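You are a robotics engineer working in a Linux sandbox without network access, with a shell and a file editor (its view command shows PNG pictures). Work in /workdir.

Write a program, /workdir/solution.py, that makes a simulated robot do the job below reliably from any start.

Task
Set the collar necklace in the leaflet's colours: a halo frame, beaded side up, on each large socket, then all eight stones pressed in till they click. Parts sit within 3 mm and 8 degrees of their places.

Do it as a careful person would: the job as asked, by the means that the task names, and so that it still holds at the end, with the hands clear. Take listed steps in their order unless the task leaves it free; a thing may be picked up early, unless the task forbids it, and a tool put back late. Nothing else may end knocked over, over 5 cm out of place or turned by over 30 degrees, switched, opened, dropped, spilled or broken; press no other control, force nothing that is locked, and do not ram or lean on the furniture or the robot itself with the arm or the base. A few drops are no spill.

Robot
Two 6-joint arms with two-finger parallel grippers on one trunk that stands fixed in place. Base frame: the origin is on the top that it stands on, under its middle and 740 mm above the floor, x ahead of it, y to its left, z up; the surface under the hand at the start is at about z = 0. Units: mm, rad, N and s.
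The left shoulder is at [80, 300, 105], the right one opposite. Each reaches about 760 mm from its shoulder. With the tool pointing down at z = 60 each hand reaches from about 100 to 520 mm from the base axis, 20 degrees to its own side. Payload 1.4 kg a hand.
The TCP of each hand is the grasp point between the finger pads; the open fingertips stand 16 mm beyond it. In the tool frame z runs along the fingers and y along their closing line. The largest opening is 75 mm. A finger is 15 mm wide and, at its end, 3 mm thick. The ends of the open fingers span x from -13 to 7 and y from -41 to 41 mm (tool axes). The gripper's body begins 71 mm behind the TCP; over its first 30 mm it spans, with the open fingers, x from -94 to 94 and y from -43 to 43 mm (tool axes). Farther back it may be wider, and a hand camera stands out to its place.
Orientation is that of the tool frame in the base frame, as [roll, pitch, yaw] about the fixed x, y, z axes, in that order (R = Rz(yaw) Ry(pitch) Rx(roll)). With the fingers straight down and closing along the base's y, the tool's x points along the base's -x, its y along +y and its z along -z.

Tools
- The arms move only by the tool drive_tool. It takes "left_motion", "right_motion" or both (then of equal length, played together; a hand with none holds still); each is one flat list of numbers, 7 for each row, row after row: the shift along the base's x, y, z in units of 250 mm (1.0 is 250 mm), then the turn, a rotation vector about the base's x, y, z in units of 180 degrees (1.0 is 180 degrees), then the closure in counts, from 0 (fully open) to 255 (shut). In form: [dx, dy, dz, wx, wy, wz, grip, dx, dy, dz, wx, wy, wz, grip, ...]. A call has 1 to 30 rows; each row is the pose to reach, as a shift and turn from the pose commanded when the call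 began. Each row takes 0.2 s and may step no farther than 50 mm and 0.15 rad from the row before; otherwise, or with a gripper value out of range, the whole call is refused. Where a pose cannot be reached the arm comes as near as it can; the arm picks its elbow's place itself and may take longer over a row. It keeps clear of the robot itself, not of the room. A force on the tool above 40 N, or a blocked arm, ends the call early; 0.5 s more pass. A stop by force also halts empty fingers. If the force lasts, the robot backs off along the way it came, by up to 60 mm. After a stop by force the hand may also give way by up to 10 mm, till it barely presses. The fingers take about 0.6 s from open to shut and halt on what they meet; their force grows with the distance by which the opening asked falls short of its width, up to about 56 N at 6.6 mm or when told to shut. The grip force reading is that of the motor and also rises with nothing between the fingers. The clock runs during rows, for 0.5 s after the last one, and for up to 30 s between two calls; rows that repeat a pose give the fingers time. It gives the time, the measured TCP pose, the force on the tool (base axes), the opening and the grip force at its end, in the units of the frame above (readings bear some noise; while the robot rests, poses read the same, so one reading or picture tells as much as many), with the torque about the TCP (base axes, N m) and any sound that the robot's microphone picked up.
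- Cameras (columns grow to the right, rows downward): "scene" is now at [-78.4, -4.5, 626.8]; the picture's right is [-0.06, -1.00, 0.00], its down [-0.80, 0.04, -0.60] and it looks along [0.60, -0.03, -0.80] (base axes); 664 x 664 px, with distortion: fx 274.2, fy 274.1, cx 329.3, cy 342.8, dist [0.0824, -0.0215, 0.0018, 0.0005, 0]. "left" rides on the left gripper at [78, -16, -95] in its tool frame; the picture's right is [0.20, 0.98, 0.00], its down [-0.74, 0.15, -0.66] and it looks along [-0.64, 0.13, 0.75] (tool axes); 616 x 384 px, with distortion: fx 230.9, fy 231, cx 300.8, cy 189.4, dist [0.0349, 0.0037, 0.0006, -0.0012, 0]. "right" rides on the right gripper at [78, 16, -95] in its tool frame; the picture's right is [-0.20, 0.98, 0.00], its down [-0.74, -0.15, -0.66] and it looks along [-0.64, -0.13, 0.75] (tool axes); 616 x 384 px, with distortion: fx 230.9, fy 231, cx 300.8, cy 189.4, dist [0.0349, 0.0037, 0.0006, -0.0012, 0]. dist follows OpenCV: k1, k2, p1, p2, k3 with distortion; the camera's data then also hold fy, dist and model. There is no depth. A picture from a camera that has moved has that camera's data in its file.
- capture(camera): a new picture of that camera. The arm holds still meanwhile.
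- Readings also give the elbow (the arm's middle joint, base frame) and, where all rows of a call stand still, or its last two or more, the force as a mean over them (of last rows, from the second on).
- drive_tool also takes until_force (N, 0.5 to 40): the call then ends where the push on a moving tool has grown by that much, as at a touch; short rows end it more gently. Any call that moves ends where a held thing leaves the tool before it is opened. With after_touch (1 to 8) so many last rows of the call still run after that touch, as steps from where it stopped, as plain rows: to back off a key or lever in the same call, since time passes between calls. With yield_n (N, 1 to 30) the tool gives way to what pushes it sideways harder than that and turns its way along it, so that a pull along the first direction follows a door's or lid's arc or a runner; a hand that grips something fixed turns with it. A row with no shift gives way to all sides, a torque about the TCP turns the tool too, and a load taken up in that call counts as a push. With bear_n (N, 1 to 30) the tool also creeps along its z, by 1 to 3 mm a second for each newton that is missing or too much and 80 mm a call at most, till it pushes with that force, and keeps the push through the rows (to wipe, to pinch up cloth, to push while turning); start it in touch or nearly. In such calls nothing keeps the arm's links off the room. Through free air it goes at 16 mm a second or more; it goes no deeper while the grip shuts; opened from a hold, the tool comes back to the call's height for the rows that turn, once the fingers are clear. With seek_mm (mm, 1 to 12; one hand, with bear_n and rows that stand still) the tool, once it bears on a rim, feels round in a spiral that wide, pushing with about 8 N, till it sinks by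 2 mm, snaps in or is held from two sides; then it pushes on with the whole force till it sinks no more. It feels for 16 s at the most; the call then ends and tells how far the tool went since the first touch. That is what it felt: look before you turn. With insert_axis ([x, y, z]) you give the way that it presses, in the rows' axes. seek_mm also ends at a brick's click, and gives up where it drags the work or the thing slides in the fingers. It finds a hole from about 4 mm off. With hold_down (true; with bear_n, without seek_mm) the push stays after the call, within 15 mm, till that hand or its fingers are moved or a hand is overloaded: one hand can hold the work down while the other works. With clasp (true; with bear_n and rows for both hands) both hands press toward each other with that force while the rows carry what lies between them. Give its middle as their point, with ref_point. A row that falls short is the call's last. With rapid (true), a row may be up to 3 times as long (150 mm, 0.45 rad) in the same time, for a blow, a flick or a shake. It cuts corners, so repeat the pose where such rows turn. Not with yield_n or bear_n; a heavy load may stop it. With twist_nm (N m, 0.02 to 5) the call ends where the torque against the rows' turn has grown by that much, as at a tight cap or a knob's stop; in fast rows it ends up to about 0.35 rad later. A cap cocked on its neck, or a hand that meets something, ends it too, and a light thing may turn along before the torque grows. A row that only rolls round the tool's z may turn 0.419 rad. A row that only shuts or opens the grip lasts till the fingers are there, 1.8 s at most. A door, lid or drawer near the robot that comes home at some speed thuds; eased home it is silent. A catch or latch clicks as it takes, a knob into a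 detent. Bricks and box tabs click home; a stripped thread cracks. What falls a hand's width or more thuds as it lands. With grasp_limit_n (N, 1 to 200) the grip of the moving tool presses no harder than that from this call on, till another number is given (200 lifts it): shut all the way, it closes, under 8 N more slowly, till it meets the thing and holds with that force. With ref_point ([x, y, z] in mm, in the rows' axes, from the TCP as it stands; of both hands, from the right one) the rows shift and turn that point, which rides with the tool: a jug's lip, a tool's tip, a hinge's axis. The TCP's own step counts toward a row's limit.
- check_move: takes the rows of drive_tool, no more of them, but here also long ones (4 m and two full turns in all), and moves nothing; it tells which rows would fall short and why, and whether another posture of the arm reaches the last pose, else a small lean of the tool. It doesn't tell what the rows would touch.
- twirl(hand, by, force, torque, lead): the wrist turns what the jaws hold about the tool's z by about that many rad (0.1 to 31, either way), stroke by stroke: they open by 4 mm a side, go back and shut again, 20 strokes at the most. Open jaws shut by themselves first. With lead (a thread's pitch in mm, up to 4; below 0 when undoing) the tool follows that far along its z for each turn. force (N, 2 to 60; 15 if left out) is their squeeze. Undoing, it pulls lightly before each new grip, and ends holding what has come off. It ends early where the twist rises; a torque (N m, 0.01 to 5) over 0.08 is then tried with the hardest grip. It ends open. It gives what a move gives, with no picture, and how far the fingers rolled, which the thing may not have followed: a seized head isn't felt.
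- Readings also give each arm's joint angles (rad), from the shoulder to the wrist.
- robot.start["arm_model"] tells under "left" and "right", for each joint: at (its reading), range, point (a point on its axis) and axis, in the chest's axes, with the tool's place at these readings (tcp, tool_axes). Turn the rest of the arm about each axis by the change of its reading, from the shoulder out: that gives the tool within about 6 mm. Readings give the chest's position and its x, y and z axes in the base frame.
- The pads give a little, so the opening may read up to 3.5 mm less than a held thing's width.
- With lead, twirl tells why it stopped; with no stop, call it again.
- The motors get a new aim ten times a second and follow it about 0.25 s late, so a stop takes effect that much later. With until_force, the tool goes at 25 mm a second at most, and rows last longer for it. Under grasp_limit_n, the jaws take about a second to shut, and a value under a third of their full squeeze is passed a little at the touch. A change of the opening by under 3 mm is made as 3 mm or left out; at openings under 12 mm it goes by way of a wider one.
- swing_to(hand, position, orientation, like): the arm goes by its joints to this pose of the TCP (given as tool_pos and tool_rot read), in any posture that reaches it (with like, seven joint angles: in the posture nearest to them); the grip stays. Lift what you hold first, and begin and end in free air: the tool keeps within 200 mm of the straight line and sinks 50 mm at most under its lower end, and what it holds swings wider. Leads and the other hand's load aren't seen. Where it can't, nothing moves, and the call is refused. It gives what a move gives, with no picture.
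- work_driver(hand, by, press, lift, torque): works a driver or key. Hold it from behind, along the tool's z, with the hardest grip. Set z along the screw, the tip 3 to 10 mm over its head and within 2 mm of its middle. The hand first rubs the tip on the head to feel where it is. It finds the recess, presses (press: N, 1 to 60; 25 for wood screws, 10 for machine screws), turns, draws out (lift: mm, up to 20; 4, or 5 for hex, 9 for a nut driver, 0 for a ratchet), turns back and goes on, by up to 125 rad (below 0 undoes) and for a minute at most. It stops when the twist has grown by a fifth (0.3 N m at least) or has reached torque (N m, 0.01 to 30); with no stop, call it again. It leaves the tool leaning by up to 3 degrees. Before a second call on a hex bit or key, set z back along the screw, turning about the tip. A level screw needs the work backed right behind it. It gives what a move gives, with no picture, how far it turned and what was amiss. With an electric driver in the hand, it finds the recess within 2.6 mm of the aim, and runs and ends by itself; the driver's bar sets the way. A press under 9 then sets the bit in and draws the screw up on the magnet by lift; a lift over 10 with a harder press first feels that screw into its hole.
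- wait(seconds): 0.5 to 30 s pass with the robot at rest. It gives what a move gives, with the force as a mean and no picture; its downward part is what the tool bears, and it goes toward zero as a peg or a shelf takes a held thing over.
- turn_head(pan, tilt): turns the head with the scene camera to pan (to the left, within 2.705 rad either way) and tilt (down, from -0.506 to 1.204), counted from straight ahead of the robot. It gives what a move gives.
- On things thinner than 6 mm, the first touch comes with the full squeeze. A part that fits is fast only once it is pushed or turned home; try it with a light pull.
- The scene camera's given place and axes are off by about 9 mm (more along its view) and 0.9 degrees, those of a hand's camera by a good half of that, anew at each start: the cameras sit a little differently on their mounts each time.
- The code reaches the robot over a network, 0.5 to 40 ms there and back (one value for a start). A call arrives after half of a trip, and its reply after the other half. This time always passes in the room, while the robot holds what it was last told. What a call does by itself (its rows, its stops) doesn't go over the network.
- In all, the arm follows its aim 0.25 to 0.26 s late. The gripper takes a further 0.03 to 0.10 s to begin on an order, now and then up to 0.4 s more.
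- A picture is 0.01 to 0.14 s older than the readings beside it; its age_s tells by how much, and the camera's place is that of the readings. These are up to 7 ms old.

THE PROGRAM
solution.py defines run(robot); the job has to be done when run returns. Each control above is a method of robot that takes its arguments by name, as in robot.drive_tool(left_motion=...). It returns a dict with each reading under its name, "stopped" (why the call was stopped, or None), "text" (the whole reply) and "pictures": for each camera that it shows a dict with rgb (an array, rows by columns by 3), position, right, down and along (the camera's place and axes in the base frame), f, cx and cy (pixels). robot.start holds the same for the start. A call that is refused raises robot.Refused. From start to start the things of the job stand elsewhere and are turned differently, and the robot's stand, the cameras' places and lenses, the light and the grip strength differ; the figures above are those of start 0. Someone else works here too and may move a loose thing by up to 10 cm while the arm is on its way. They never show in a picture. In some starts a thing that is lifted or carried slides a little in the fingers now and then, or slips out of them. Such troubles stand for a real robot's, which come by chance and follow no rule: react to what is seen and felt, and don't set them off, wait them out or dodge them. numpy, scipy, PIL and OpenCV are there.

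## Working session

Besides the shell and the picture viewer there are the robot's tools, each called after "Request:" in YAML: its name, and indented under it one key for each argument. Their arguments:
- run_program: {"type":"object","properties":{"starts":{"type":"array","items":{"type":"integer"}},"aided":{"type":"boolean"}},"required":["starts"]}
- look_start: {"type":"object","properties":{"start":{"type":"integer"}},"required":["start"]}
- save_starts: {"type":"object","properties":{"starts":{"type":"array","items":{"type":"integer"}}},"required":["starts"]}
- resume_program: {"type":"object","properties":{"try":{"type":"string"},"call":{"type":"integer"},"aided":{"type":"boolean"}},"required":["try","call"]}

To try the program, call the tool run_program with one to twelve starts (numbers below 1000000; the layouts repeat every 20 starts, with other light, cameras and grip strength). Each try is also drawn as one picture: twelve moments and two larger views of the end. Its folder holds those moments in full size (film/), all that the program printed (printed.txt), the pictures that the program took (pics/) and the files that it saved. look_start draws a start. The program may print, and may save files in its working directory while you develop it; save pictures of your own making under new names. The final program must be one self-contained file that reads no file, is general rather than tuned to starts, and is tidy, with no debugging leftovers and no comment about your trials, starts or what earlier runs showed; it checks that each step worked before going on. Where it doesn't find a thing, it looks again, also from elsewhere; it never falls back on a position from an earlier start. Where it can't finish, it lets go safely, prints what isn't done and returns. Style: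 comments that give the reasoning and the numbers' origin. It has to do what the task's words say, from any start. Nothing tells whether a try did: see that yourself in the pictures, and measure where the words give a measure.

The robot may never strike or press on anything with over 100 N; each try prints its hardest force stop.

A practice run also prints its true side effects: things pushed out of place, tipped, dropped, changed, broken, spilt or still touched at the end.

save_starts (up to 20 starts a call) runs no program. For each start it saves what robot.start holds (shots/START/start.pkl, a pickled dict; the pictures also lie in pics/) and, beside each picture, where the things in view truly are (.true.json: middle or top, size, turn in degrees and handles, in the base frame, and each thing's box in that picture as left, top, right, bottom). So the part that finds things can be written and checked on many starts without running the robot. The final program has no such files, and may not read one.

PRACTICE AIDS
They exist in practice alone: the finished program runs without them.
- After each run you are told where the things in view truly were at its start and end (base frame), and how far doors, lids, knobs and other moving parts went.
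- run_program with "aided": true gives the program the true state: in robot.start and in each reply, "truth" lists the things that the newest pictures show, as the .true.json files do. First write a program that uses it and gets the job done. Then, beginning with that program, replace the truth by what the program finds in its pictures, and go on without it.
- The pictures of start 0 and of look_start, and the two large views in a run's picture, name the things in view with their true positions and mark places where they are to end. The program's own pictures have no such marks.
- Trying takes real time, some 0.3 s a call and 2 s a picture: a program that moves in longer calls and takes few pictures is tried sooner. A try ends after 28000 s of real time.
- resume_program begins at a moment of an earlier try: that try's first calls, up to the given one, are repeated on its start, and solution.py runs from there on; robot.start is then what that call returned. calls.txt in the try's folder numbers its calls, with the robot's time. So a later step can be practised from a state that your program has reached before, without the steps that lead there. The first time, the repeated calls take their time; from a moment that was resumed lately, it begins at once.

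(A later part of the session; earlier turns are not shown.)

```bash
cd /workdir; cat src/40_locate.py src/50_ground.py src/60_bench.py
```

```text
# ------------------------------------------------- finding board and collar

def best_match(image, valid, shape, xs, ys, half, yaws, border=0):
    """Place and yaw at which shape(points), a pattern of plus and minus, fits a plan best.

    The pattern spans half to every side; its middle keeps border cells from the plan's ends.
    """
    pitch = xs[1] - xs[0]
    count = int(half / pitch)
    span = np.arange(-count, count + 1) * pitch
    grid = np.stack(np.broadcast_arrays(span[:, None], span[None], 0.0), -1)
    best = (-np.inf,)
    for yaw in yaws:
        pattern = shape(grid @ rot(yaw * UP)).astype(np.float32)
        score = cv2.filter2D((image * valid).astype(np.float32), -1, pattern / np.abs(pattern).sum(),
                             borderType=cv2.BORDER_CONSTANT)
        score = score[border:len(xs) - border, border:len(ys) - border]
        i, j = np.unravel_index(score.argmax(), score.shape)
        best = max(best, (score[i, j], xs[i + border], ys[j + border], yaw))
    return np.array(best[1:]), best[0]


def contrast(level, valid, width):
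    """The logarithm of level over its mean round about, which takes out light and shade."""
    level, valid = np.log(level + 12), valid.astype(np.float32)
    mean = cv2.GaussianBlur(level * valid, (0, 0), width) / (cv2.GaussianBlur(valid, (0, 0), width) + 1e-3)
    return np.clip(level - mean, -0.5, 0.5)


def match_collar(view, middle, within, yaws):
    xs, ys = (c + np.arange(-within - 135, within + 135, 1.5) for c in middle[:2])
    colours, valid = view.plan(xs, ys, PLATE_Z)

    def shape(points):
        plate = on_collar(points)
        border = on_collar(points, 7) & ~plate
        edge = plate & ~on_collar(points, -7)
        return edge / edge.sum() - border / border.sum()

    return best_match(contrast(colours[..., 0], valid, 8), valid, shape, xs, ys, 138, yaws, border=90)


def match_board(view):
    """The board's place in the base frame: a blue oblong that its table frames in warm colours."""
    xs, ys = np.arange(-50, 800, 4.0), np.arange(-750, 750, 4.0)
    colours, valid = view.plan(xs, ys, RIM_Z)
    blue = (colours[..., 2] - colours[..., 0]) / (colours[..., 2] + colours[..., 0] + 20)

    def shape(points):
        beyond = (np.abs(points[..., :2]) - BOARD_HALF).max(-1)
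        return (np.abs(beyond) < 24) * -np.sign(beyond)

    return best_match(np.clip(blue, -0.15, 0.15), valid, shape, xs, ys, 320, np.arange(-30, 31, 2) * DEG)


def track(view, carrier, covariance, collar, collar_doubt, reaches, start=None):
    """Fit a view's pose and the collar's place to the edges of board and collar.

    carrier is the pose that the camera rides on and covariance that pose's; collar is (x, y, yaw)
    with its doubt. Gives both anew, the carrier's covariance, and for the board and the collar
    how many edge points fit and how many should have been seen.
    """
    mount = np.linalg.inv(carrier) @ view.T
    information = np.zeros((9, 9))
    information[:6, :6], information[6:, 6:] = np.linalg.inv(covariance), np.diag(np.power(collar_doubt, -2.0))
    T, place = start or (carrier, collar)
    for reach in reaches:
        view.T = T @ mount
        lying = flat_pose(*place)
        loose = apply(lying, COLLAR_EDGE[0]), COLLAR_EDGE[1] @ lying[:3, :3].T
        points, tangents, channels = joined([(*loose, np.tile(RED, (len(loose[0]), 1))),
                                             BOARD_MARKS, board_sides(view.eye)])
        of_collar = np.arange(len(points)) < len(loose[0])
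        offset, slope, step = view.edges(points, tangents, channels, reach)
        shown = view.sees(points)
        for centre, radius in view.hidden:
            shown &= norm(np.cross(unit(points - view.eye), centre - view.eye)) > radius
        slope = slope * shown[:, None]
        rows = np.c_[-twist_rows(points, slope, T[:3, 3]),
                     twist_rows(points, slope, lying[:3, 3])[:, [0, 1, 5]] * of_collar[:, None]]
        twist, total, rest = robust_step(rows, offset, information, np.r_[gap(carrier, T), collar - place], reach)
        T, place = nudge(T, twist), place + twist[6:]
    view.T = T @ mount
    fits = shown & (step > 0) & (np.abs(rest) < 0.6)
    counts = [((fits & group).sum(), (shown & group).sum()) for group in (~of_collar, of_collar)]
    return T, place, np.linalg.inv(total)[:6, :6], counts


def find_board(picture):
    """From a scene picture: the board's pose in the base frame, the view in the board's frame, the collar."""
    view = View(picture)
    told = view.T
    view.T = np.linalg.inv(flat_pose(*match_board(view)[0])) @ told
    collar, _ = match_collar(view, COLLAR_ON_BOARD, 110, np.arange(-30, 31, 5) * DEG)
    covariance = np.diag(np.r_[15, 15, 15, [1.5 * DEG] * 3] ** 2)
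    _, collar, _, counts = track(view, view.T, covariance, collar, (5, 5, 3 * DEG), (5, 4, 3, 2, 1.5))
    if min(fit / max(shown, 1) for fit, shown in counts) < 0.55:
        return None
    view.placed = True
    # The camera is better placed by the board than by its own data; those only say where the
    # board lies on the level table: the yaw, and the spot under the camera.
    turn = told[:3, :3] @ view.T[:3, :3].T
    yaw = np.arctan2(turn[1, 0] - turn[0, 1], turn[0, 0] + turn[1, 1])
    return flat_pose(*(told[:3, 3] - rot(yaw * UP) @ view.eye)[:2], yaw), view, collar


def locate(arm, view, collar, collar_doubt):
    """Place a hand's view by the board and the collar, and teach the arm what was learnt.

    Gives the collar's place, or None where the collar doesn't show as it should.
    """
    carrier, covariance = arm.tool, arm.doubt()
    rough = arm.untaught
    start, reaches = None, (5, 3, 2, 1.5)
    if rough:
        # Too far off for edges: shift the arm till the collar lies where it is known to lie.
        found, _ = match_collar(view, collar, 50, collar[2] + np.arange(-9, 10, 3) * DEG)
        start = flat_pose(*collar) @ np.linalg.inv(flat_pose(*found)) @ carrier, collar
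        reaches = (12, 10, 8, 6, 4, 3, 2, 1.5)
    T, place, after, counts = track(view, carrier, covariance, collar, collar_doubt, reaches, start)
    (board_fit, board_shown), (collar_fit, collar_shown) = counts
    if not rough and collar_shown > 60 and collar_fit < 0.45 * collar_shown:
        # The collar is loose and may have been moved: search for it afresh.
        view.T = carrier @ arm.mount
        found, _ = match_collar(view, collar, 110, collar[2] + np.arange(-60, 61, 4) * DEG)
        again = track(view, carrier, covariance, found, (4, 4, 4 * DEG), (8, 5, 3, 2, 1.5))
        note('collar search',collar_fit,collar_shown,found,again[3])  #dbg
        if again[3][1][0] > max(1.3 * collar_fit, 50):
            T, place, after, counts = again
            (board_fit, board_shown), (collar_fit, collar_shown) = counts
    view.placed = board_fit + collar_fit > max(0.35 * (board_shown + collar_shown), 100 if rough else 20)
    event('locate',side=arm.side,gap=gap(T,carrier),counts=counts,place=place,placed=view.placed,T=T)  #dbg
    if view.placed:
        arm.learn(T, after)
    view.T = arm.tool @ arm.mount
    return place if view.placed and collar_fit > max(40, 0.4 * collar_shown) else None


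# ------------------------------------------------------- room for the hands

class Ground:
    """A height map of everything that a hand could touch, in cells of 1 mm."""
    LOW, CELLS = np.array([-480.0, -640.0]), (860, 1280)

    def __init__(self, collar, robot_parts, parts=()):
        xs, ys = (low + np.arange(count) for low, count in zip(self.LOW, self.CELLS))
        beyond = np.maximum(np.abs(xs)[:, None] - BOARD_HALF[0], np.abs(ys) - BOARD_HALF[1])
        self.z = np.where(beyond > 0, 0, np.where(beyond > -RIM_WIDTH, RIM_Z, BOARD_Z)).astype(np.float32)
        self.z += np.maximum(xs - LEAFLET_X + 4, 0)[:, None] / np.tan(LEAFLET_LEAN)
        lying = flat_pose(*collar)
        cells = np.round(collar[:2] - self.LOW).astype(int) + np.mgrid[-135:136, -135:136].reshape(2, -1).T
        cells = cells[on_collar((cells + self.LOW - collar[:2]) @ lying[:2, :2])]
        self.z[tuple(cells.T)] = np.maximum(self.z[tuple(cells.T)], PLATE_Z)
        self.flat = self.z.copy()
        discs = [(*p[:2], 4.5, SOCKET_Z) for p in apply(lying, SOCKETS)]
        discs += [(*p, POST_R, POST_Z) for p in POSTS] + [(x, y, r, HOLDER_Z) for x, y, r, _ in HOLDERS]
        discs += [(*p.centre[:2], p.shape.radius, p.top) for p in parts] + robot_parts
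        self.robot_parts = robot_parts
        for x, y, radius, z in discs:
            rows, columns = (np.flatnonzero(np.abs(d) <= radius) for d in (xs - x, ys - y))
            inside = np.hypot(xs[rows, None] - x, ys[columns] - y) <= radius
            self.z[np.ix_(rows, columns)] = np.maximum(self.z[np.ix_(rows, columns)], z * inside)
        self.wide = {0: self.z}

    def height(self, points, margin=0, layer=None):
        """The highest thing within margin of each point."""
        if margin not in self.wide:
            disc = cv2.getStructuringElement(cv2.MORPH_ELLIPSE, (2 * margin + 1,) * 2)
            self.wide[margin] = cv2.dilate(self.z, disc)
        cell = np.clip(np.round(np.asarray(points)[..., :2] - self.LOW), 0, np.array(self.CELLS) - 1).astype(int)
        return (self.wide[margin] if layer is None else layer)[cell[..., 0], cell[..., 1]]

    def support(self, points):
        """The height of the table, the board or the collar's plate."""
        return self.height(points, layer=self.flat)

    def open(self, points):
        """Whether a part could lie there: between the mast and the leaflet, and not within the robot."""
        return np.all([points[..., 0] < LEAFLET_X - 8, points[..., 0] > self.robot_parts[0][0] + 20]
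                      + [norm(points[..., :2] - (x, y)) > radius + 8 for x, y, radius, _ in self.robot_parts], 0)

    def edges(self):
        """Points on all that the map knows to show an edge, the ruler at the near rim and the leaflet's foot."""
        marked = (cv2.morphologyEx(self.z, cv2.MORPH_GRADIENT, np.ones((2, 2))) > 1.9) | (self.z > self.flat)
        marked &= self.z < 40
        x, y = (-self.LOW).astype(int)
        marked[x - 137:x - 131, y - 240:y + 240] = marked[x + int(LEAFLET_X) - 5:x + int(LEAFLET_X) + 5] = True
        top, foot = (way(self.z, np.ones((3, 3)))[marked] for way in (cv2.dilate, cv2.erode))
        return np.concatenate([np.c_[np.argwhere(marked) + self.LOW, z] for z in (top, (top + foot) / 2, foot)])

    def depth(self, points, margin=0):
        return (self.height(points, margin) - points[..., 2]).max()

    def crowding(self, T, shut, opening):
        """The cost of a pose for a hand that opens between two widths; infinite where it would hit."""
        if self.depth(apply(T, BODY), 8) > -3:
            return np.inf
        fingers = apply(T, finger_cloud(shut, opening))
        depths = np.array([self.depth(fingers, margin) for margin in (0, 1, 2, 4)])
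        return np.inf if depths[0] > 1.2 else np.clip(depths - 0.3, 0, 1.5) @ [3.0, 2.0, 1.0, 0.3]


def finger_cloud(shut, opening):
    """Points on both fingers as they move between two widths."""
    points = []
    for z, far, thick in ((16.5, -5.5, 3.0), (12, -9, 3.7), (6, -14, 4.7), (-11, -30, 7.6), (-35, -51, 17.5)):
        xs, ys = np.linspace(far, 6.2, 7), np.linspace(shut / 2, opening / 2 + thick, 4)
        points.append(np.stack(np.broadcast_arrays(xs[:, None], np.r_[ys, -ys], z), -1).reshape(-1, 3))
    return np.concatenate(points)


# The gripper's body as the robot's data give it, and the wrist behind it.
BODY = np.array([(x, y, z) for x in np.linspace(-94, 94, 9) for y in np.linspace(-43, 43, 5) for z in (-71, -101)]
                + [(x, y, -170) for x in (-50, 50) for y in (-45, 45)])

# ----------------------------------------------------- looking and travelling

CARRY_Z = 38.0            # fingertips in transit: a held stone clears one on the rim by 7 mm and can't fall far
YAWS = np.arange(-180, 180, 15) * DEG


def raised(T, z):
    """T lifted till its fingertips are at least at z."""
    return pose(T[:3, :3], T[:3, 3] + max(z - apply(T, TIP)[2], 0) * UP)


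class Bench:
    """Both arms and what is known of the things before them."""

    def __init__(self, robot):
        self.robot = robot
        # Till the board is found, take it to lie straight ahead; that does for parking the arms.
        self.board, self.collar = flat_pose(320, 0, 0), np.r_[COLLAR_ON_BOARD, 0]
        self.arms = [Arm(robot, side, self.board) for side in ("left", "right")]
        self.out = list(self.arms)          # the arms that aren't parked
        self.loose = []                     # the parts that are still to be set
        self.frames, self.stones = {}, {}   # the colours that are set, by socket
        self.held = None                    # the part in a hand, in that tool's frame
        self.last_seen = None               # the place of the part that is being worked on
        self.setbacks = 0
        self.rng = np.random.default_rng(0)

    @property
    def parts(self):
        """All parts that lie or sit somewhere."""
        return (self.loose + [self.seated(k, FRAME, colour) for k, colour in self.frames.items()]
                + [self.seated(k, LARGE if k < 5 else MINI, colour) for k, colour in self.stones.items()])

    def seated(self, k, shape, colour):
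        foot = PLATE_Z if shape is FRAME else SOCKET_Z - CLICK_DEPTH
        return Part(shape, colour, np.r_[self.socket(k)[:2], foot + shape.foot], UP)

    def socket(self, k):
        return apply(flat_pose(*self.collar), SOCKETS[k])

    def ground(self, without=None):
        # The head's mast stands at the base's origin; each arm's foot on a plate 200 mm long.
        base = np.linalg.inv(self.board)
        robot_parts = [(*base[:2, 3], 55, 700)]
        for arm in self.arms:
            robot_parts += [(*arm.foot[:2], 52, 150)] + [(*arm.foot[:2] + y * base[:2, 1], 48, 5) for y in (-68, 68)]
        return Ground(self.collar, robot_parts, [p for p in self.parts if p is not without])

    def look(self, arm):
        """Take a picture with a hand's camera, and place it, the arm and the collar by it."""
        view = arm.capture()
        for other in self.arms:
            other.hide(view, 2 if other is arm else 5)
        parts = self.parts + ([self.held.moved(arm.tool)] if self.held else [])
        view.hidden = [(p.middle, p.shape.radius + (0 if p.shape is FRAME else 1.5)) for p in parts
                       if p.shape is not FRAME or norm(POSTS - p.centre[:2]).min() > 3]
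        collar = locate(arm, view, self.collar, (1, 1, DEG))
        if collar is not None:
            self.collar = collar
        event('view',T=view.T,side=arm.side,mount=arm.mount,opening=arm.opening,collar=self.collar,placed=view.placed,tag=getattr(self,'tag',''),held=self.held and vars(self.held)|{'shape':self.held.shape.name})  #dbg
        return view

    def overview(self):
        """Park the arms and find board and collar with the head's camera; gives its view."""
        for arm in list(self.out):
            self.park(arm)
        pan, tilt = self.robot.start["head pan, tilt"]
        for turn in ((0, 0), (0.12, 0), (-0.12, 0.05), (0, -0.12)):
            if any(turn):
                self.robot.turn_head(pan=pan + turn[0], tilt=min(tilt + turn[1], 1.2))
            found = find_board(self.robot.capture(camera="scene")["pictures"]["scene"])
            if found:
                break
        else:
            raise Trouble("the head's camera doesn't show the board with the collar")
        board, view, collar = found
        shift = gap(board, self.board)
        if norm(shift[:3]) + 300 * abs(shift[5]) > 10:
            self.board, self.loose = board, []
            for arm in self.arms:
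                arm.forget(board)
        if norm((collar - self.collar) * [1, 1, 100]) > 3:
            self.collar = collar
        for arm in self.arms:
            arm.hide(view, 5)
        return view

    def strain(self, arm, T):
        """The cost of a pose for an arm: near its limits, stretched out or across the other's side."""
        x, y, _ = apply(self.board, T[:3, 3])
        side = y if arm.side == "left" else -y
        # Close to the robot the mast is in the way of an arm that reaches across.
        within = side > max(-170, 80 - x) and norm(T[:2, 3] - arm.foot[:2]) < 620
        q = arm.solve(T) if within else None
        if q is None or arm.room(q) < 2 * DEG or q[2] > 2.6:
            return np.inf
        return (max(1 - arm.room(q) / (12 * DEG), 0) + 2 * max(q[2] - 2.0, 0) + max(-side, 0) / 150
                + 0.25 * abs(q[5]))

    def cheapest(self, options, extra):
        """Of (cost, option) pairs, the cheapest once extra(option), which is slow, is added.

        After setbacks the costs are shaken a little, so that what failed isn't tried just so again.
        """
        best = np.inf, None
        options = [(cost + 0.3 * min(self.setbacks, 4) * self.rng.random(), option) for cost, option in options]
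        for cost, option in sorted(options, key=lambda pair: pair[0]):
            if cost >= best[0]:
                break
            cost += extra(option)
            if cost < best[0]:
                best = cost, option
        return best

    def park(self, arm):
        """Draw an arm back beside its own foot, out of the other's way and the head camera's."""
        out = 1 if arm.side == "left" else -1
        goal = np.linalg.inv(self.board) @ placed(down(0.2 * out, -25 * DEG), arm.pivots[0] * [1, 1, 0]
                                                  + [185, 35 * out, 125])
        self.sweep(arm, goal)
        self.out.remove(arm)

    def travel(self, arm, goal, opening=None):
        """Bring a hand to goal. Only one arm at a time is out over the board."""
        for other in list(self.out):
            if other is not arm:
                self.park(other)
        self.out = [arm]
        self.sweep(arm, goal, opening)

    def sweep(self, arm, goal, opening=None, pace=30.0):
        """Lift the hand, take it round whatever is in the way, and let it down to goal."""
        ground, here = self.ground(), arm.tool
        if apply(here, TIP)[2] < CARRY_Z - 6:
            arm.move(raised(here, CARRY_Z), pace=9)
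            here = arm.tool
        over = raised(goal, CARRY_Z)
        hub = arm.foot + 290 * unit([1, -0.5 * np.sign(arm.foot[1] - self.arms[arm is self.arms[0]].foot[1]), 0])
        hub[2] = max(55, min(apply(here, TIP)[2], apply(over, TIP)[2]))
        halfway = placed(here[:3, :3], apply(over, TIP)), placed(over[:3, :3], apply(here, TIP))
        best = np.inf, None
        for via in ([], halfway[:1], halfway[1:], [placed(down(0), hub)],
                    [placed(here[:3, :3], hub), placed(over[:3, :3], hub)], [raised(here, 100), raised(over, 100)]):
            path = arm.route(list(via) + [over], pace)
            if path:
                points = np.array([apply(arm.true(q)[0], np.r_[BODY, [TIP]]) for q in path])
                depth = max(min(ground.depth(points, 8), 3), ground.depth(points, 3))
                best = min(best, (depth, path), key=lambda pair: pair[0])
                if depth < 0:
                    break
        note('travel',arm.side,apply(goal,TIP),'depth',best[0],len(via))  #dbg
        arm.play(best[1] if best[0] < 6 else None, opening)
        if over[2, 3] > goal[2, 3] + 0.5:
            arm.move(goal)

    def viewpoint(self, point, arms, height, earlier=()):
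        """An arm and a pose from which its camera sees point well, and from a new side."""
        ground, options = self.ground(), []
        for arm in arms:
            for yaw in YAWS:
                for lean in np.array([0, -15, -30]) * DEG:
                    # The camera sees best a little behind the fingertips; if need be it looks past them.
                    for ahead, cost in ((0.45 * height - 5, 0), (-30, 1.0), (-110, 2.5)):
                        T = placed(down(yaw, lean), np.r_[point[:2], height] + ahead * heading(yaw))
                        sight = unit(apply(T, arm.mount[:3, 3]) - point)
                        cost += sum(2.5 * max(1 - norm(sight - unit(v.eye - point)) / 0.65, 0) for v in earlier)
                        cost += self.blindness(point, yaw) + abs(lean) / (50 * DEG) + 0.6 * (arm not in self.out)
                        options.append((cost, (arm, T)))
        return self.cheapest(options, lambda o: ground.crowding(o[1], 0, 20) + self.strain(*o))[1]

    def blindness(self, point, yaw):
        """The cost of looking from point away from the collar, whose edges place a picture best."""
        away = point[:2] - self.collar[:2]
        return 0.5 * (1 + heading(yaw)[:2] @ unit(away)) * min(norm(away) / 150, 1)

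    def views_of(self, point, count, height=CARRY_Z, arms=None, earlier=()):
        """Up to count new views of point, each from another side."""
        views = []
        for _ in range(count):
            found = self.viewpoint(point, arms or self.arms, height, [*earlier, *views])
            if found:
                self.travel(*found, opening=20)
                views.append(self.look(found[0]))
        return views
```

```bash
cd /workdir; cat src/70_stock.py src/80_hands.py
```

```text
# ------------------------------------------------------------- taking stock

KIT = Counter({FRAME: 5, LARGE: 5, MINI: 3})


def grid_points(xs, ys):
    return np.array([(x, y, 10.0) for x in xs for y in ys])


class Stock(Bench):
    """Finding the parts."""

    @property
    def missing(self):
        return KIT - Counter(part.shape for part in self.parts)

    def survey(self, points):
        """Views from close above that show each point's surroundings twice."""
        views = []
        for arm in sorted(self.arms, key=lambda arm: arm not in self.out):
            mine = [p for p in points if min(self.arms, key=lambda a: norm(a.foot - p)) is arm]
            if mine and arm.untaught:
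                # The arm's readings are still centimetres off; the collar is the landmark to begin on.
                views += self.views_of(self.socket(2), 2, 65, [arm])
                if arm.untaught:
                    continue
            while mine:
                point = mine.pop(int(np.argmin(norm(np.array(mine) - arm.tool[:3, 3]))))
                around = point + 25 * heading(np.arange(4) * np.pi / 2)
                earlier = [v for v in views if v.placed and norm(v.eye - point) < 235 and v.sees(around).all()]
                if len(earlier) < 2:
                    views += self.views_of(point, 1, 55, [arm], earlier)
        return views

    def inspect(self, part):
        """Measure a part afresh from three sides; None if there is none at its place."""
        self.tag = 'close'  #dbg
        views, ground = self.views_of(part.middle, 3), self.ground(without=part)
        if part.shape is FRAME:
            return recognise_frame(views, part.centre, ground)
        stone = recognise_stone(views, part.middle, ground)
        note('inspect',part,part.centre,'->',stone and (str(stone),stone.centre,round(tilt_of(stone.axis)/DEG),round(float(stone.score),2)))  #dbg
        return stone if stone and stone.score > 0.2 and self.vacant(stone, part) else None

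    def vacant(self, part, without=None):
        """Whether a newly found part is neither a known one nor one of the board's white rings."""
        taken = [(p.middle, p.shape.radius) for p in self.parts
                 if p is not without and (p.shape is FRAME) == (part.shape is FRAME)]
        if part.shape is not FRAME and part.colour not in STONES:
            taken += [((x, y, HOLDER_Z - 3), r) for x, y, r, _ in HOLDERS] + [((*p, POST_Z - 3), POST_R) for p in POSTS]
        return all(norm(part.middle - middle) > radius for middle, radius in taken)

    def search(self, views, low, high):
        """Recognise anew all loose parts between the corners low and high."""
        old = [p for p in self.loose if (p.centre[:2] > low).all() and (p.centre[:2] < high).all()]
        self.loose = [p for p in self.loose if p not in old]
        ground = self.ground()
        likely = [p.centre for p in old if p.shape is FRAME] + [np.r_[post, POST_Z - 0.6] for post in POSTS]
        likely += [self.seated(k, FRAME, None).centre for k in range(5)]
        for point in likely + [point for _, point in hints(views, ground, low, high)[0][:12]]:
            if self.missing[FRAME] and self.vacant(Part(FRAME, None, point, UP)):
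                frame = recognise_frame(views, point, ground)
                if frame and norm(POSTS - frame.centre[:2]).min() > 3:
                    frame = self.inspect(frame)
                if frame and self.vacant(frame):
                    self.loose.append(frame)

        ground, doubtful = self.ground(), []
        likely = [p.middle for p in old if p.shape is not FRAME]
        for point in likely + [point for _, point in hints(views, ground, low, high)[1][:20]]:
            if any(norm(point[:2] - p.middle[:2]) < p.shape.radius + 2 for p in self.parts + doubtful):
                continue
            stone = recognise_stone(views, point, ground)
            if stone and stone.score > 0.12 and self.vacant(stone):
                close = [v for v in best_views(views, point) if norm(v.eye - point) < 250]
                note('candidate',stone,stone.centre,tilt_of(stone.axis)/DEG,stone.score,len(close))  #dbg
                if stone.colour in STONES and stone.score > 0.3 and len(close) > 1:
                    self.loose.append(stone)
                else:
                    # Few and far views fit anything, so their score says less.
                    stone.score *= (2 + len(close)) / 6
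                    doubtful.append(stone)
        for stone in sorted(doubtful, key=lambda stone: -stone.score)[:8]:
            if self.missing[LARGE] or self.missing[MINI]:
                stone = self.inspect(stone)
                if stone and self.missing[stone.shape]:
                    self.loose.append(stone)
        note('stock',*[f'{p}{p.centre.round()}{tilt_of(p.axis)/DEG:.0f}' for p in self.loose])  #dbg

    def take_stock(self, near=None):
        """Look for what is missing: round near, then on the board, then wherever a hand reaches."""
        self.tag = 'survey'  #dbg
        if near is not None:
            views = self.survey(near * [1, 1, 0] + grid_points((-60, 60), (-60, 60)))
            self.search(views + self.views_of(near, 1, 55), near[:2] - 115, near[:2] + 115)
        areas = grid_points((-190, -80, 30, 130), range(-240, 241, 120)), \
            grid_points(range(-300, 141, 110), range(-360, 361, 90))
        for points in areas:
            if self.missing:
                self.tag = 'survey'  #dbg
                scene = self.overview()
                views = self.survey(points[self.ground().open(points)])
                self.search([scene] + views, np.array([-400, -430]), np.array([LEAFLET_X, 430]))

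    def pattern(self):
        """The leaflet's colours for frames and stones, once they agree with the parts at hand."""
        panel, ground = apply(LEAFLET, PANEL), self.ground()
        options = [(back / 40 + abs(yaw) / 30 + 0.5 * (arm not in self.out),
                    (arm, placed(down(yaw * DEG, lean * DEG), np.r_[panel[:2], 55] - back * heading(yaw * DEG))))
                   for arm in self.arms for back in (115, 145, 175, 205) for yaw in range(-30, 31, 15)
                   for lean in (-22, -30)]
        colours = None
        for _ in range(4):
            chosen = self.cheapest(options, lambda o: ground.crowding(o[1], 75, 75) + self.strain(*o))[1]
            if chosen is None:
                break
            options = [(cost, o) for cost, o in options if norm(o[1][:3, 3] - chosen[1][:3, 3]) > 20]
            self.travel(*chosen, opening=75)
            self.tag = 'leaflet'  #dbg
            colours = read_leaflet(self.look(chosen[0])) or colours
            if colours and not Counter(p.colour for p in self.parts if p.colour) - Counter(sum(colours, [])):
                break
        if colours is None:
            raise Trouble("the leaflet can't be read")
        return colours


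# ----------------------------------------------------------- picking and placing

MAX_LEAN = 42 * DEG        # beyond it the gripper's body comes down on the table
CLEARANCE = 9.0            # by which the fingers open wider than a part


@dataclass
class Grip:
    arm: Arm
    R: np.ndarray          # the tool's axes
    point: np.ndarray      # where in the tool's frame the part's middle is to be


def pitch_of(axis, yaw):
    """How far an axis leans towards yaw."""
    return np.arctan2(axis @ heading(yaw), axis[2])


def righted(R, axis):
    """R turned the shortest way till axis, given in its frame, points up."""
    turn = np.cross(R @ axis, UP)
    return rot(unit(turn) * tilt_of(R @ axis)) @ R


class Hands(Stock):
    """Taking parts up and setting them down."""

    def room_cost(self, ground, arm, T, shape):
        yaw = np.arctan2(-T[0, 1], T[1, 1])
        cost = ground.crowding(T, 2 * shape.radius, 2 * shape.radius + CLEARANCE) + self.blindness(T[:3, 3], yaw)
        return cost if np.isinf(cost) else cost + self.strain(arm, T) + self.strain(arm, raised(T, CARRY_Z)) / 10

    def grip_at(self, ground, part, arm, yaw, lean):
        """A grip on a part's rim, and what it loses by keeping the fingertips off the ground."""
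        # The tips reach 0.5 mm past the middle of a rim that is in line with them, and so stay clear
        # of a frame under the stone; a rim that lies across them needs more. A leaning hand takes
        # the part nearer to its low corner.
        bite = 1.3 if part.shape is FRAME else 0.5 + 1.7 * abs(np.sin(pitch_of(part.axis, yaw) - lean))
        R, point = down(yaw, lean), TIP - [2.5 * np.sin(lean), 0, bite]
        width = 2 * part.shape.radius
        fingers = apply(placed(R, part.middle, point), finger_cloud(width, width + CLEARANCE))
        lift = max((ground.support(fingers) - fingers[:, 2]).max() + 0.2, 0)
        return Grip(arm, R, point - lift * R[2]), 2 * lift if lift < bite + 0.3 else np.inf

    def plan_grip(self, part, extra):
        """The best grip on a part, given extra(arm, yaw, lean) as the cost of what is to follow."""
        ground, options = self.ground(without=part), []
        for yaw in np.r_[YAWS, np.arctan2(part.axis[1], part.axis[0]) + [0, np.pi]]:
            # The pads turn a part square to them only if it is nearly so.
            askew = abs(np.arcsin(part.axis @ heading(yaw + np.pi / 2)))
            for lean in np.array([0, -10, 10, -20, 20, -30, 30, -36, 36, -42, 42]) * DEG if askew < 30 * DEG else []:
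                for arm in self.arms:
                    cost = (askew / (9 * DEG)) ** 2 + abs(lean) / (20 * DEG) + 0.3 * (arm not in self.out)
                    options.append((cost + extra(arm, yaw, lean), (arm, yaw, lean)))

        def room(option):
            grip, cost = self.grip_at(ground, part, *option)
            return cost + self.room_cost(ground, grip.arm, placed(grip.R, part.middle, grip.point), part.shape)

        cost, option = self.cheapest(options, room)
        note('grip',part,cost,option and (option[0].side,round(option[1]/DEG),round(option[2]/DEG)))  #dbg
        return cost, option and self.grip_at(ground, part, *option)[0]

    def plan_seat(self, arm, held, k):
        """The cost and the tool's axes with which arm best sets a held part on socket k."""
        ground, goal = self.ground(), self.seated(k, held.shape, held.colour).centre
        options = [(0.0, righted(down(yaw), held.axis)) for yaw in YAWS]
        return self.cheapest(options, lambda R: self.room_cost(ground, arm, placed(R, goal, held.centre), held.shape))

    def steer(self, arm, point, target, tolerance, look=None):
        """Bring a point of the tool to target(), and check by the camera (by look, if given).

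        The tolerance is along the camera's heading, along the closing line and in height. Each
        trim lands about 0.7 mm at random, so it takes some tries, and the later ones may be less good.
        """
        seen = False
        for tries in range(24):
            T = arm.tool
            miss, side = target() - apply(T, point), unit(T[:3, 1] * [1, 1, 0])
            off = norm(np.array([np.cross(side, UP), side, UP]) @ miss / tolerance)
            if off < 1.2 + max(tries - 8, 0) / 10:
                if seen:
                    note('steer',tries,miss)  #dbg
                    return
                (look or self.look)(arm)
                seen = True
                continue
            if norm(miss) > 5:
                arm.move(pose(T[:3, :3], T[:3, 3] + miss), pace=6)
            else:
                arm.trim(point, miss)
            seen = False
        raise Trouble(f"the {arm.side} hand stays {norm(miss):.1f} mm off its aim")

    def sight(self, arm, part, doubt=1.0):
        """Find a part again in a new picture, where errors of the hand's place cancel."""
        view = self.look(arm)
        found = fit_part(part, [Patch(view, part.middle)], (doubt, doubt, 0), 0, rounds=8)
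        note('sight',found.centre-part.centre,found.score,part.score)  #dbg
        if found.score < 0.05 or norm(found.centre - part.centre) > 2.5 * doubt:
            self.loose.remove(part)
            raise Trouble(f"the {part} isn't where it was")
        part.centre = found.centre

    def feel(self, arm):
        """Check that the part is still between the fingers. The pads give by up to 3.5 mm."""
        if not -4.5 < arm.opening - 2 * self.held.shape.radius < 1.0:
            raise Trouble(f"the fingers are {arm.opening:.1f} mm apart, which doesn't fit the {self.held}")

    def gauge(self, arm, doubt):
        """Measure the held part's place between the fingers."""
        self.feel(arm)
        view = copy(self.look(arm))
        view.T = arm.mount
        patch = Patch(view, self.held.middle)
        found = fit_part(self.held, [patch], doubt, 0, rounds=9)
        free = fit_part(found, [patch], (1, 0.5, 1), 0.2)  #dbg
        note('gauge',found.centre,found.centre-self.held.centre,found.score,'w',arm.opening,'free',free.centre-found.centre,np.cross(found.axis,free.axis)/DEG,free.score)  #dbg
        self.held = found

    def pick(self, part, grip):
        arm, opening = grip.arm, 2 * part.shape.radius + CLEARANCE
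        self.tag = 'pick'  #dbg
        over = part.top + 5 - apply(placed(grip.R, part.middle, grip.point), finger_cloud(0, 0))[:, 2].min()
        self.travel(arm, placed(grip.R, part.middle + (over + 3) * UP, grip.point), opening)
        self.sight(arm, part, 2.0)
        self.steer(arm, grip.point, lambda: part.middle + over * UP, (1.5, 1.2, 3))
        arm.move(placed(grip.R, part.middle + 2.5 * UP, grip.point), pace=5)
        self.sight(arm, part)
        # A stone on its stud tips if one finger reaches it much before the other.
        self.steer(arm, grip.point, lambda: part.middle, (1.5, 0.8 if part.shape is FRAME else 0.45, 0.5),
                   lambda arm: self.sight(arm, part))
        held = part.moved(np.linalg.inv(arm.tool))
        arm.close()
        self.loose.remove(part)
        axis = unit(held.axis * [1, 0, 1])
        self.held = replace(held, axis=axis, centre=held.middle * [1, 0, 1] + axis * part.shape.rim / 2)
        self.gauge(arm, (1.5, 0.3, 0))
        arm.move(raised(arm.tool, CARRY_Z), pace=6)
        self.gauge(arm, (1.5, 0.3, 0))

    def let_go(self, arm):
        """Take the push off, open the fingers and draw them up. Gives the part as it was left."""
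        arm.send([arm.q + np.clip(arm.order - arm.q, -FRICTION / 2, FRICTION / 2)] * 2)
        part, self.held = self.held.moved(arm.tool), None
        arm.open(2 * part.shape.radius + CLEARANCE)
        arm.move(raised(arm.tool, CARRY_Z), pace=5)
        return part

    def set_down(self, arm, k):
        """Stand the held part on a free spot of the mat, handy for socket k; as upright as the hand can lean."""
        ground, held = self.ground(), self.held
        self.tag = 'down'  #dbg
        fitter = min(self.arms, key=lambda a: norm(a.foot - self.socket(k)))
        spots = grid_points(range(-120, 111, 10), range(-220, 221, 10)) * [1, 1, 0] + BOARD_Z * UP
        spots = spots[ground.height(spots, int(held.shape.radius) + 12) <= BOARD_Z]
        spots = spots[norm(spots[:, None] - apply(flat_pose(*self.collar), SOCKETS)).min(1) > 45]
        costs = (sum(np.maximum(np.abs(norm(spots - a.foot) - 300) - 50, 0) / 40 for a in (arm, fitter))
                 + norm(spots - self.socket(2)) / 200 + 0.5 * (ground.height(spots, 32) > BOARD_Z))
        needed = -pitch_of(down(0) @ held.axis, 0)
        options = []
        for cost, spot in sorted(zip(costs, spots), key=lambda pair: pair[0])[:60:5]:
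            for lean in {np.clip(needed, -most, most) for most in (MAX_LEAN, 36 * DEG, 25 * DEG, 0)}:
                for yaw in YAWS[::2]:
                    R = righted(down(yaw, lean), held.axis) if lean == needed else down(yaw, lean)
                    lowest = held.foot if lean == needed else held.hull[np.argmin(held.hull @ R[2])]
                    options.append((cost + abs(lean - needed) / (4 * DEG), (R, spot, lowest)))
        cost, option = self.cheapest(options, lambda o: self.room_cost(ground, arm, placed(*o), held.shape))
        if option is None:
            raise Trouble(f"there is no room to set the {held} down")
        R, spot, lowest = option
        note('down',spot,cost,needed/DEG,tilt_of(R@held.axis)/DEG)  #dbg
        self.travel(arm, placed(R, spot + 8 * UP, lowest))
        self.gauge(arm, (1.5, 0.3, 0))
        self.steer(arm, lowest, lambda: spot + 2 * UP, (4, 4, 1.2))
        arm.lower(lowest, 5)
        self.look(arm)
        note('touch',apply(arm.tool,lowest)-spot)  #dbg
        self.loose.append(self.let_go(arm))

    def aim(self, arm, k, foot, offset, tolerance):
        """Hold foot just over socket k, where the shoulder's arc will take it down to the socket's middle."""
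        arc = arm.levers(foot)[:, 1]
        self.steer(arm, foot, lambda: self.socket(k) + offset + 1.5 * UP + 3 * arc / arc[2] * [1, 1, 0], tolerance)

    def carry(self, arm, k):
        """Take the held part over socket k, after a look at what is there."""
        R = self.plan_seat(arm, self.held, k)[1]
        if R is None:
            raise Trouble(f"the {arm.side} hand has no room at socket {k + 1}")
        self.tag = 'seat'  #dbg
        if self.held.shape is LARGE:
            # With the hand a little past it, the camera sees the frame clear of the stone.
            past = placed(R, self.socket(k) + 14 * UP - 22 * unit(R[:, 0] * [1, 1, 0]), self.held.foot)
            self.travel(arm, past if np.isfinite(self.room_cost(self.ground(), arm, past, LARGE))
                        else placed(R, self.socket(k) + 35 * UP, self.held.foot))
            self.check_frames([self.look(arm)], [k])
        self.travel(arm, placed(R, self.socket(k) + 12 * UP, self.held.foot))
        self.gauge(arm, (1.5, 0.3, 0))

    def check_frames(self, views, sockets):
        """Make sure that the frames on these sockets still lie there, as far as the views show them."""
        ground = Ground(self.collar, [])
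        for k in sockets:
            place = self.seated(k, FRAME, None).centre
            frame = recognise_frame(views, place, ground)
            if best_views(views, place) and not (frame and norm((frame.centre - place)[:2]) < 3.5):
                self.last_seen = place
                raise Trouble(f"the {self.frames.pop(k)} frame doesn't lie on socket {k + 1}")

    def seat_frame(self, arm, k):
        """Lay the held frame over socket k; its hole leaves 1.8 mm all round."""
        self.carry(arm, k)
        for _ in range(4):
            foot = self.held.foot
            self.aim(arm, k, foot, 0, (0.6, 0.6, 1.0))
            arm.lower(foot, 9)
            self.gauge(arm, (1, 0.3, 0))
            place = apply(arm.tool, self.held.foot) - self.socket(k)
            note('frame down',k,place)  #dbg
            if place[2] < PLATE_Z - SOCKET_Z + 1.8 and norm(place[:2]) < 2.5:
                self.frames[k] = self.let_go(arm).colour
                self.check_frames([self.look(arm)], [k])
                return
            arm.move(placed(arm.tool[:3, :3], self.socket(k) + 4 * UP, foot), pace=4)
        raise Trouble(f"the {self.held} doesn't go down over socket {k + 1}")

    def seat_stone(self, arm, k):
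        """Set the held stone's stud into the funnel of socket k and press till it clicks."""
        self.carry(arm, k)
        ahead, clicks = unit(-arm.tool[:3, 0] * [1, 1, 0]), arm.clicks
        for offset in (0, 0, 1, -1, 0, 2, -2):
            foot = self.held.foot
            self.aim(arm, k, foot, offset * ahead, (0.5, 0.5, 1.0))
            arm.lower(foot, 8)
            self.gauge(arm, (1, 0.3, 0))
            place = apply(arm.tool, self.held.foot) - self.socket(k)
            note('stud down',k,offset,place)  #dbg
            # On the socket's rim the stud stops 0.7 mm under its top, in the funnel 2.6 mm.
            if arm.clicks > clicks or place[2] < -1.6 and norm(place[:2]) < 2.5:
                break
            arm.move(placed(arm.tool[:3, :3], self.socket(k) + 4 * UP, foot), pace=4)
        else:
            raise Trouble(f"the {self.held} doesn't find socket {k + 1}")
        if arm.clicks == clicks:
            arm.press(foot, (12, 18, 24) if not TOP else (6,))
        stone = self.let_go(arm)
        if arm.clicks > clicks:
            self.stones[k] = stone.colour
        else:
            # Held a little askew or too deep, a stone doesn't go home; let go, it can right itself.
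            stone = replace(stone, centre=self.socket(k) + (stone.shape.foot - 2.8) * UP, axis=UP)
            self.loose.append(stone)
            self.press_home(stone, k)

    def press_home(self, stone, k):
        """Press on the dome of a stone that stands in socket k with the shut fingertips."""
        ground, crown = self.ground(without=stone), stone.centre + stone.shape.dome * UP
        self.tag = 'top'  #dbg
        options = [(abs(lean) / 8 + 0.6 * (arm not in self.out), (arm, placed(down(yaw, lean * DEG), crown)))
                   for arm in self.arms for yaw in YAWS for lean in (0, -10, 10)]
        chosen = self.cheapest(options, lambda o: self.room_cost(ground, *o, MINI))[1]
        if chosen is None:
            raise Trouble(f"no hand reaches socket {k + 1}")
        arm, T = chosen
        self.travel(arm, raised(T, crown[2] + 8), 2 * stone.shape.radius + CLEARANCE)
        self.sight(arm, stone)
        if norm((stone.centre - self.socket(k))[:2]) > 2.5:
            raise Trouble(f"the {stone} doesn't stand in socket {k + 1}")
        arm.open(0)
        clicks = arm.clicks
        self.aim(arm, k, TIP, (crown[2] - SOCKET_Z + 1) * UP, (1.0, 0.7, 1.0))
        arm.lower(TIP, 7)
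        note('top down',apply(arm.tool,TIP)-crown)  #dbg
        arm.press(TIP, (12, 18, 24, 30))
        arm.move(raised(arm.tool, CARRY_Z), pace=5)
        if arm.clicks == clicks:
            raise Trouble(f"the {stone} doesn't click into socket {k + 1}")
        self.loose.remove(stone)
        self.stones[k] = stone.colour


TOP = True  #dbg
```

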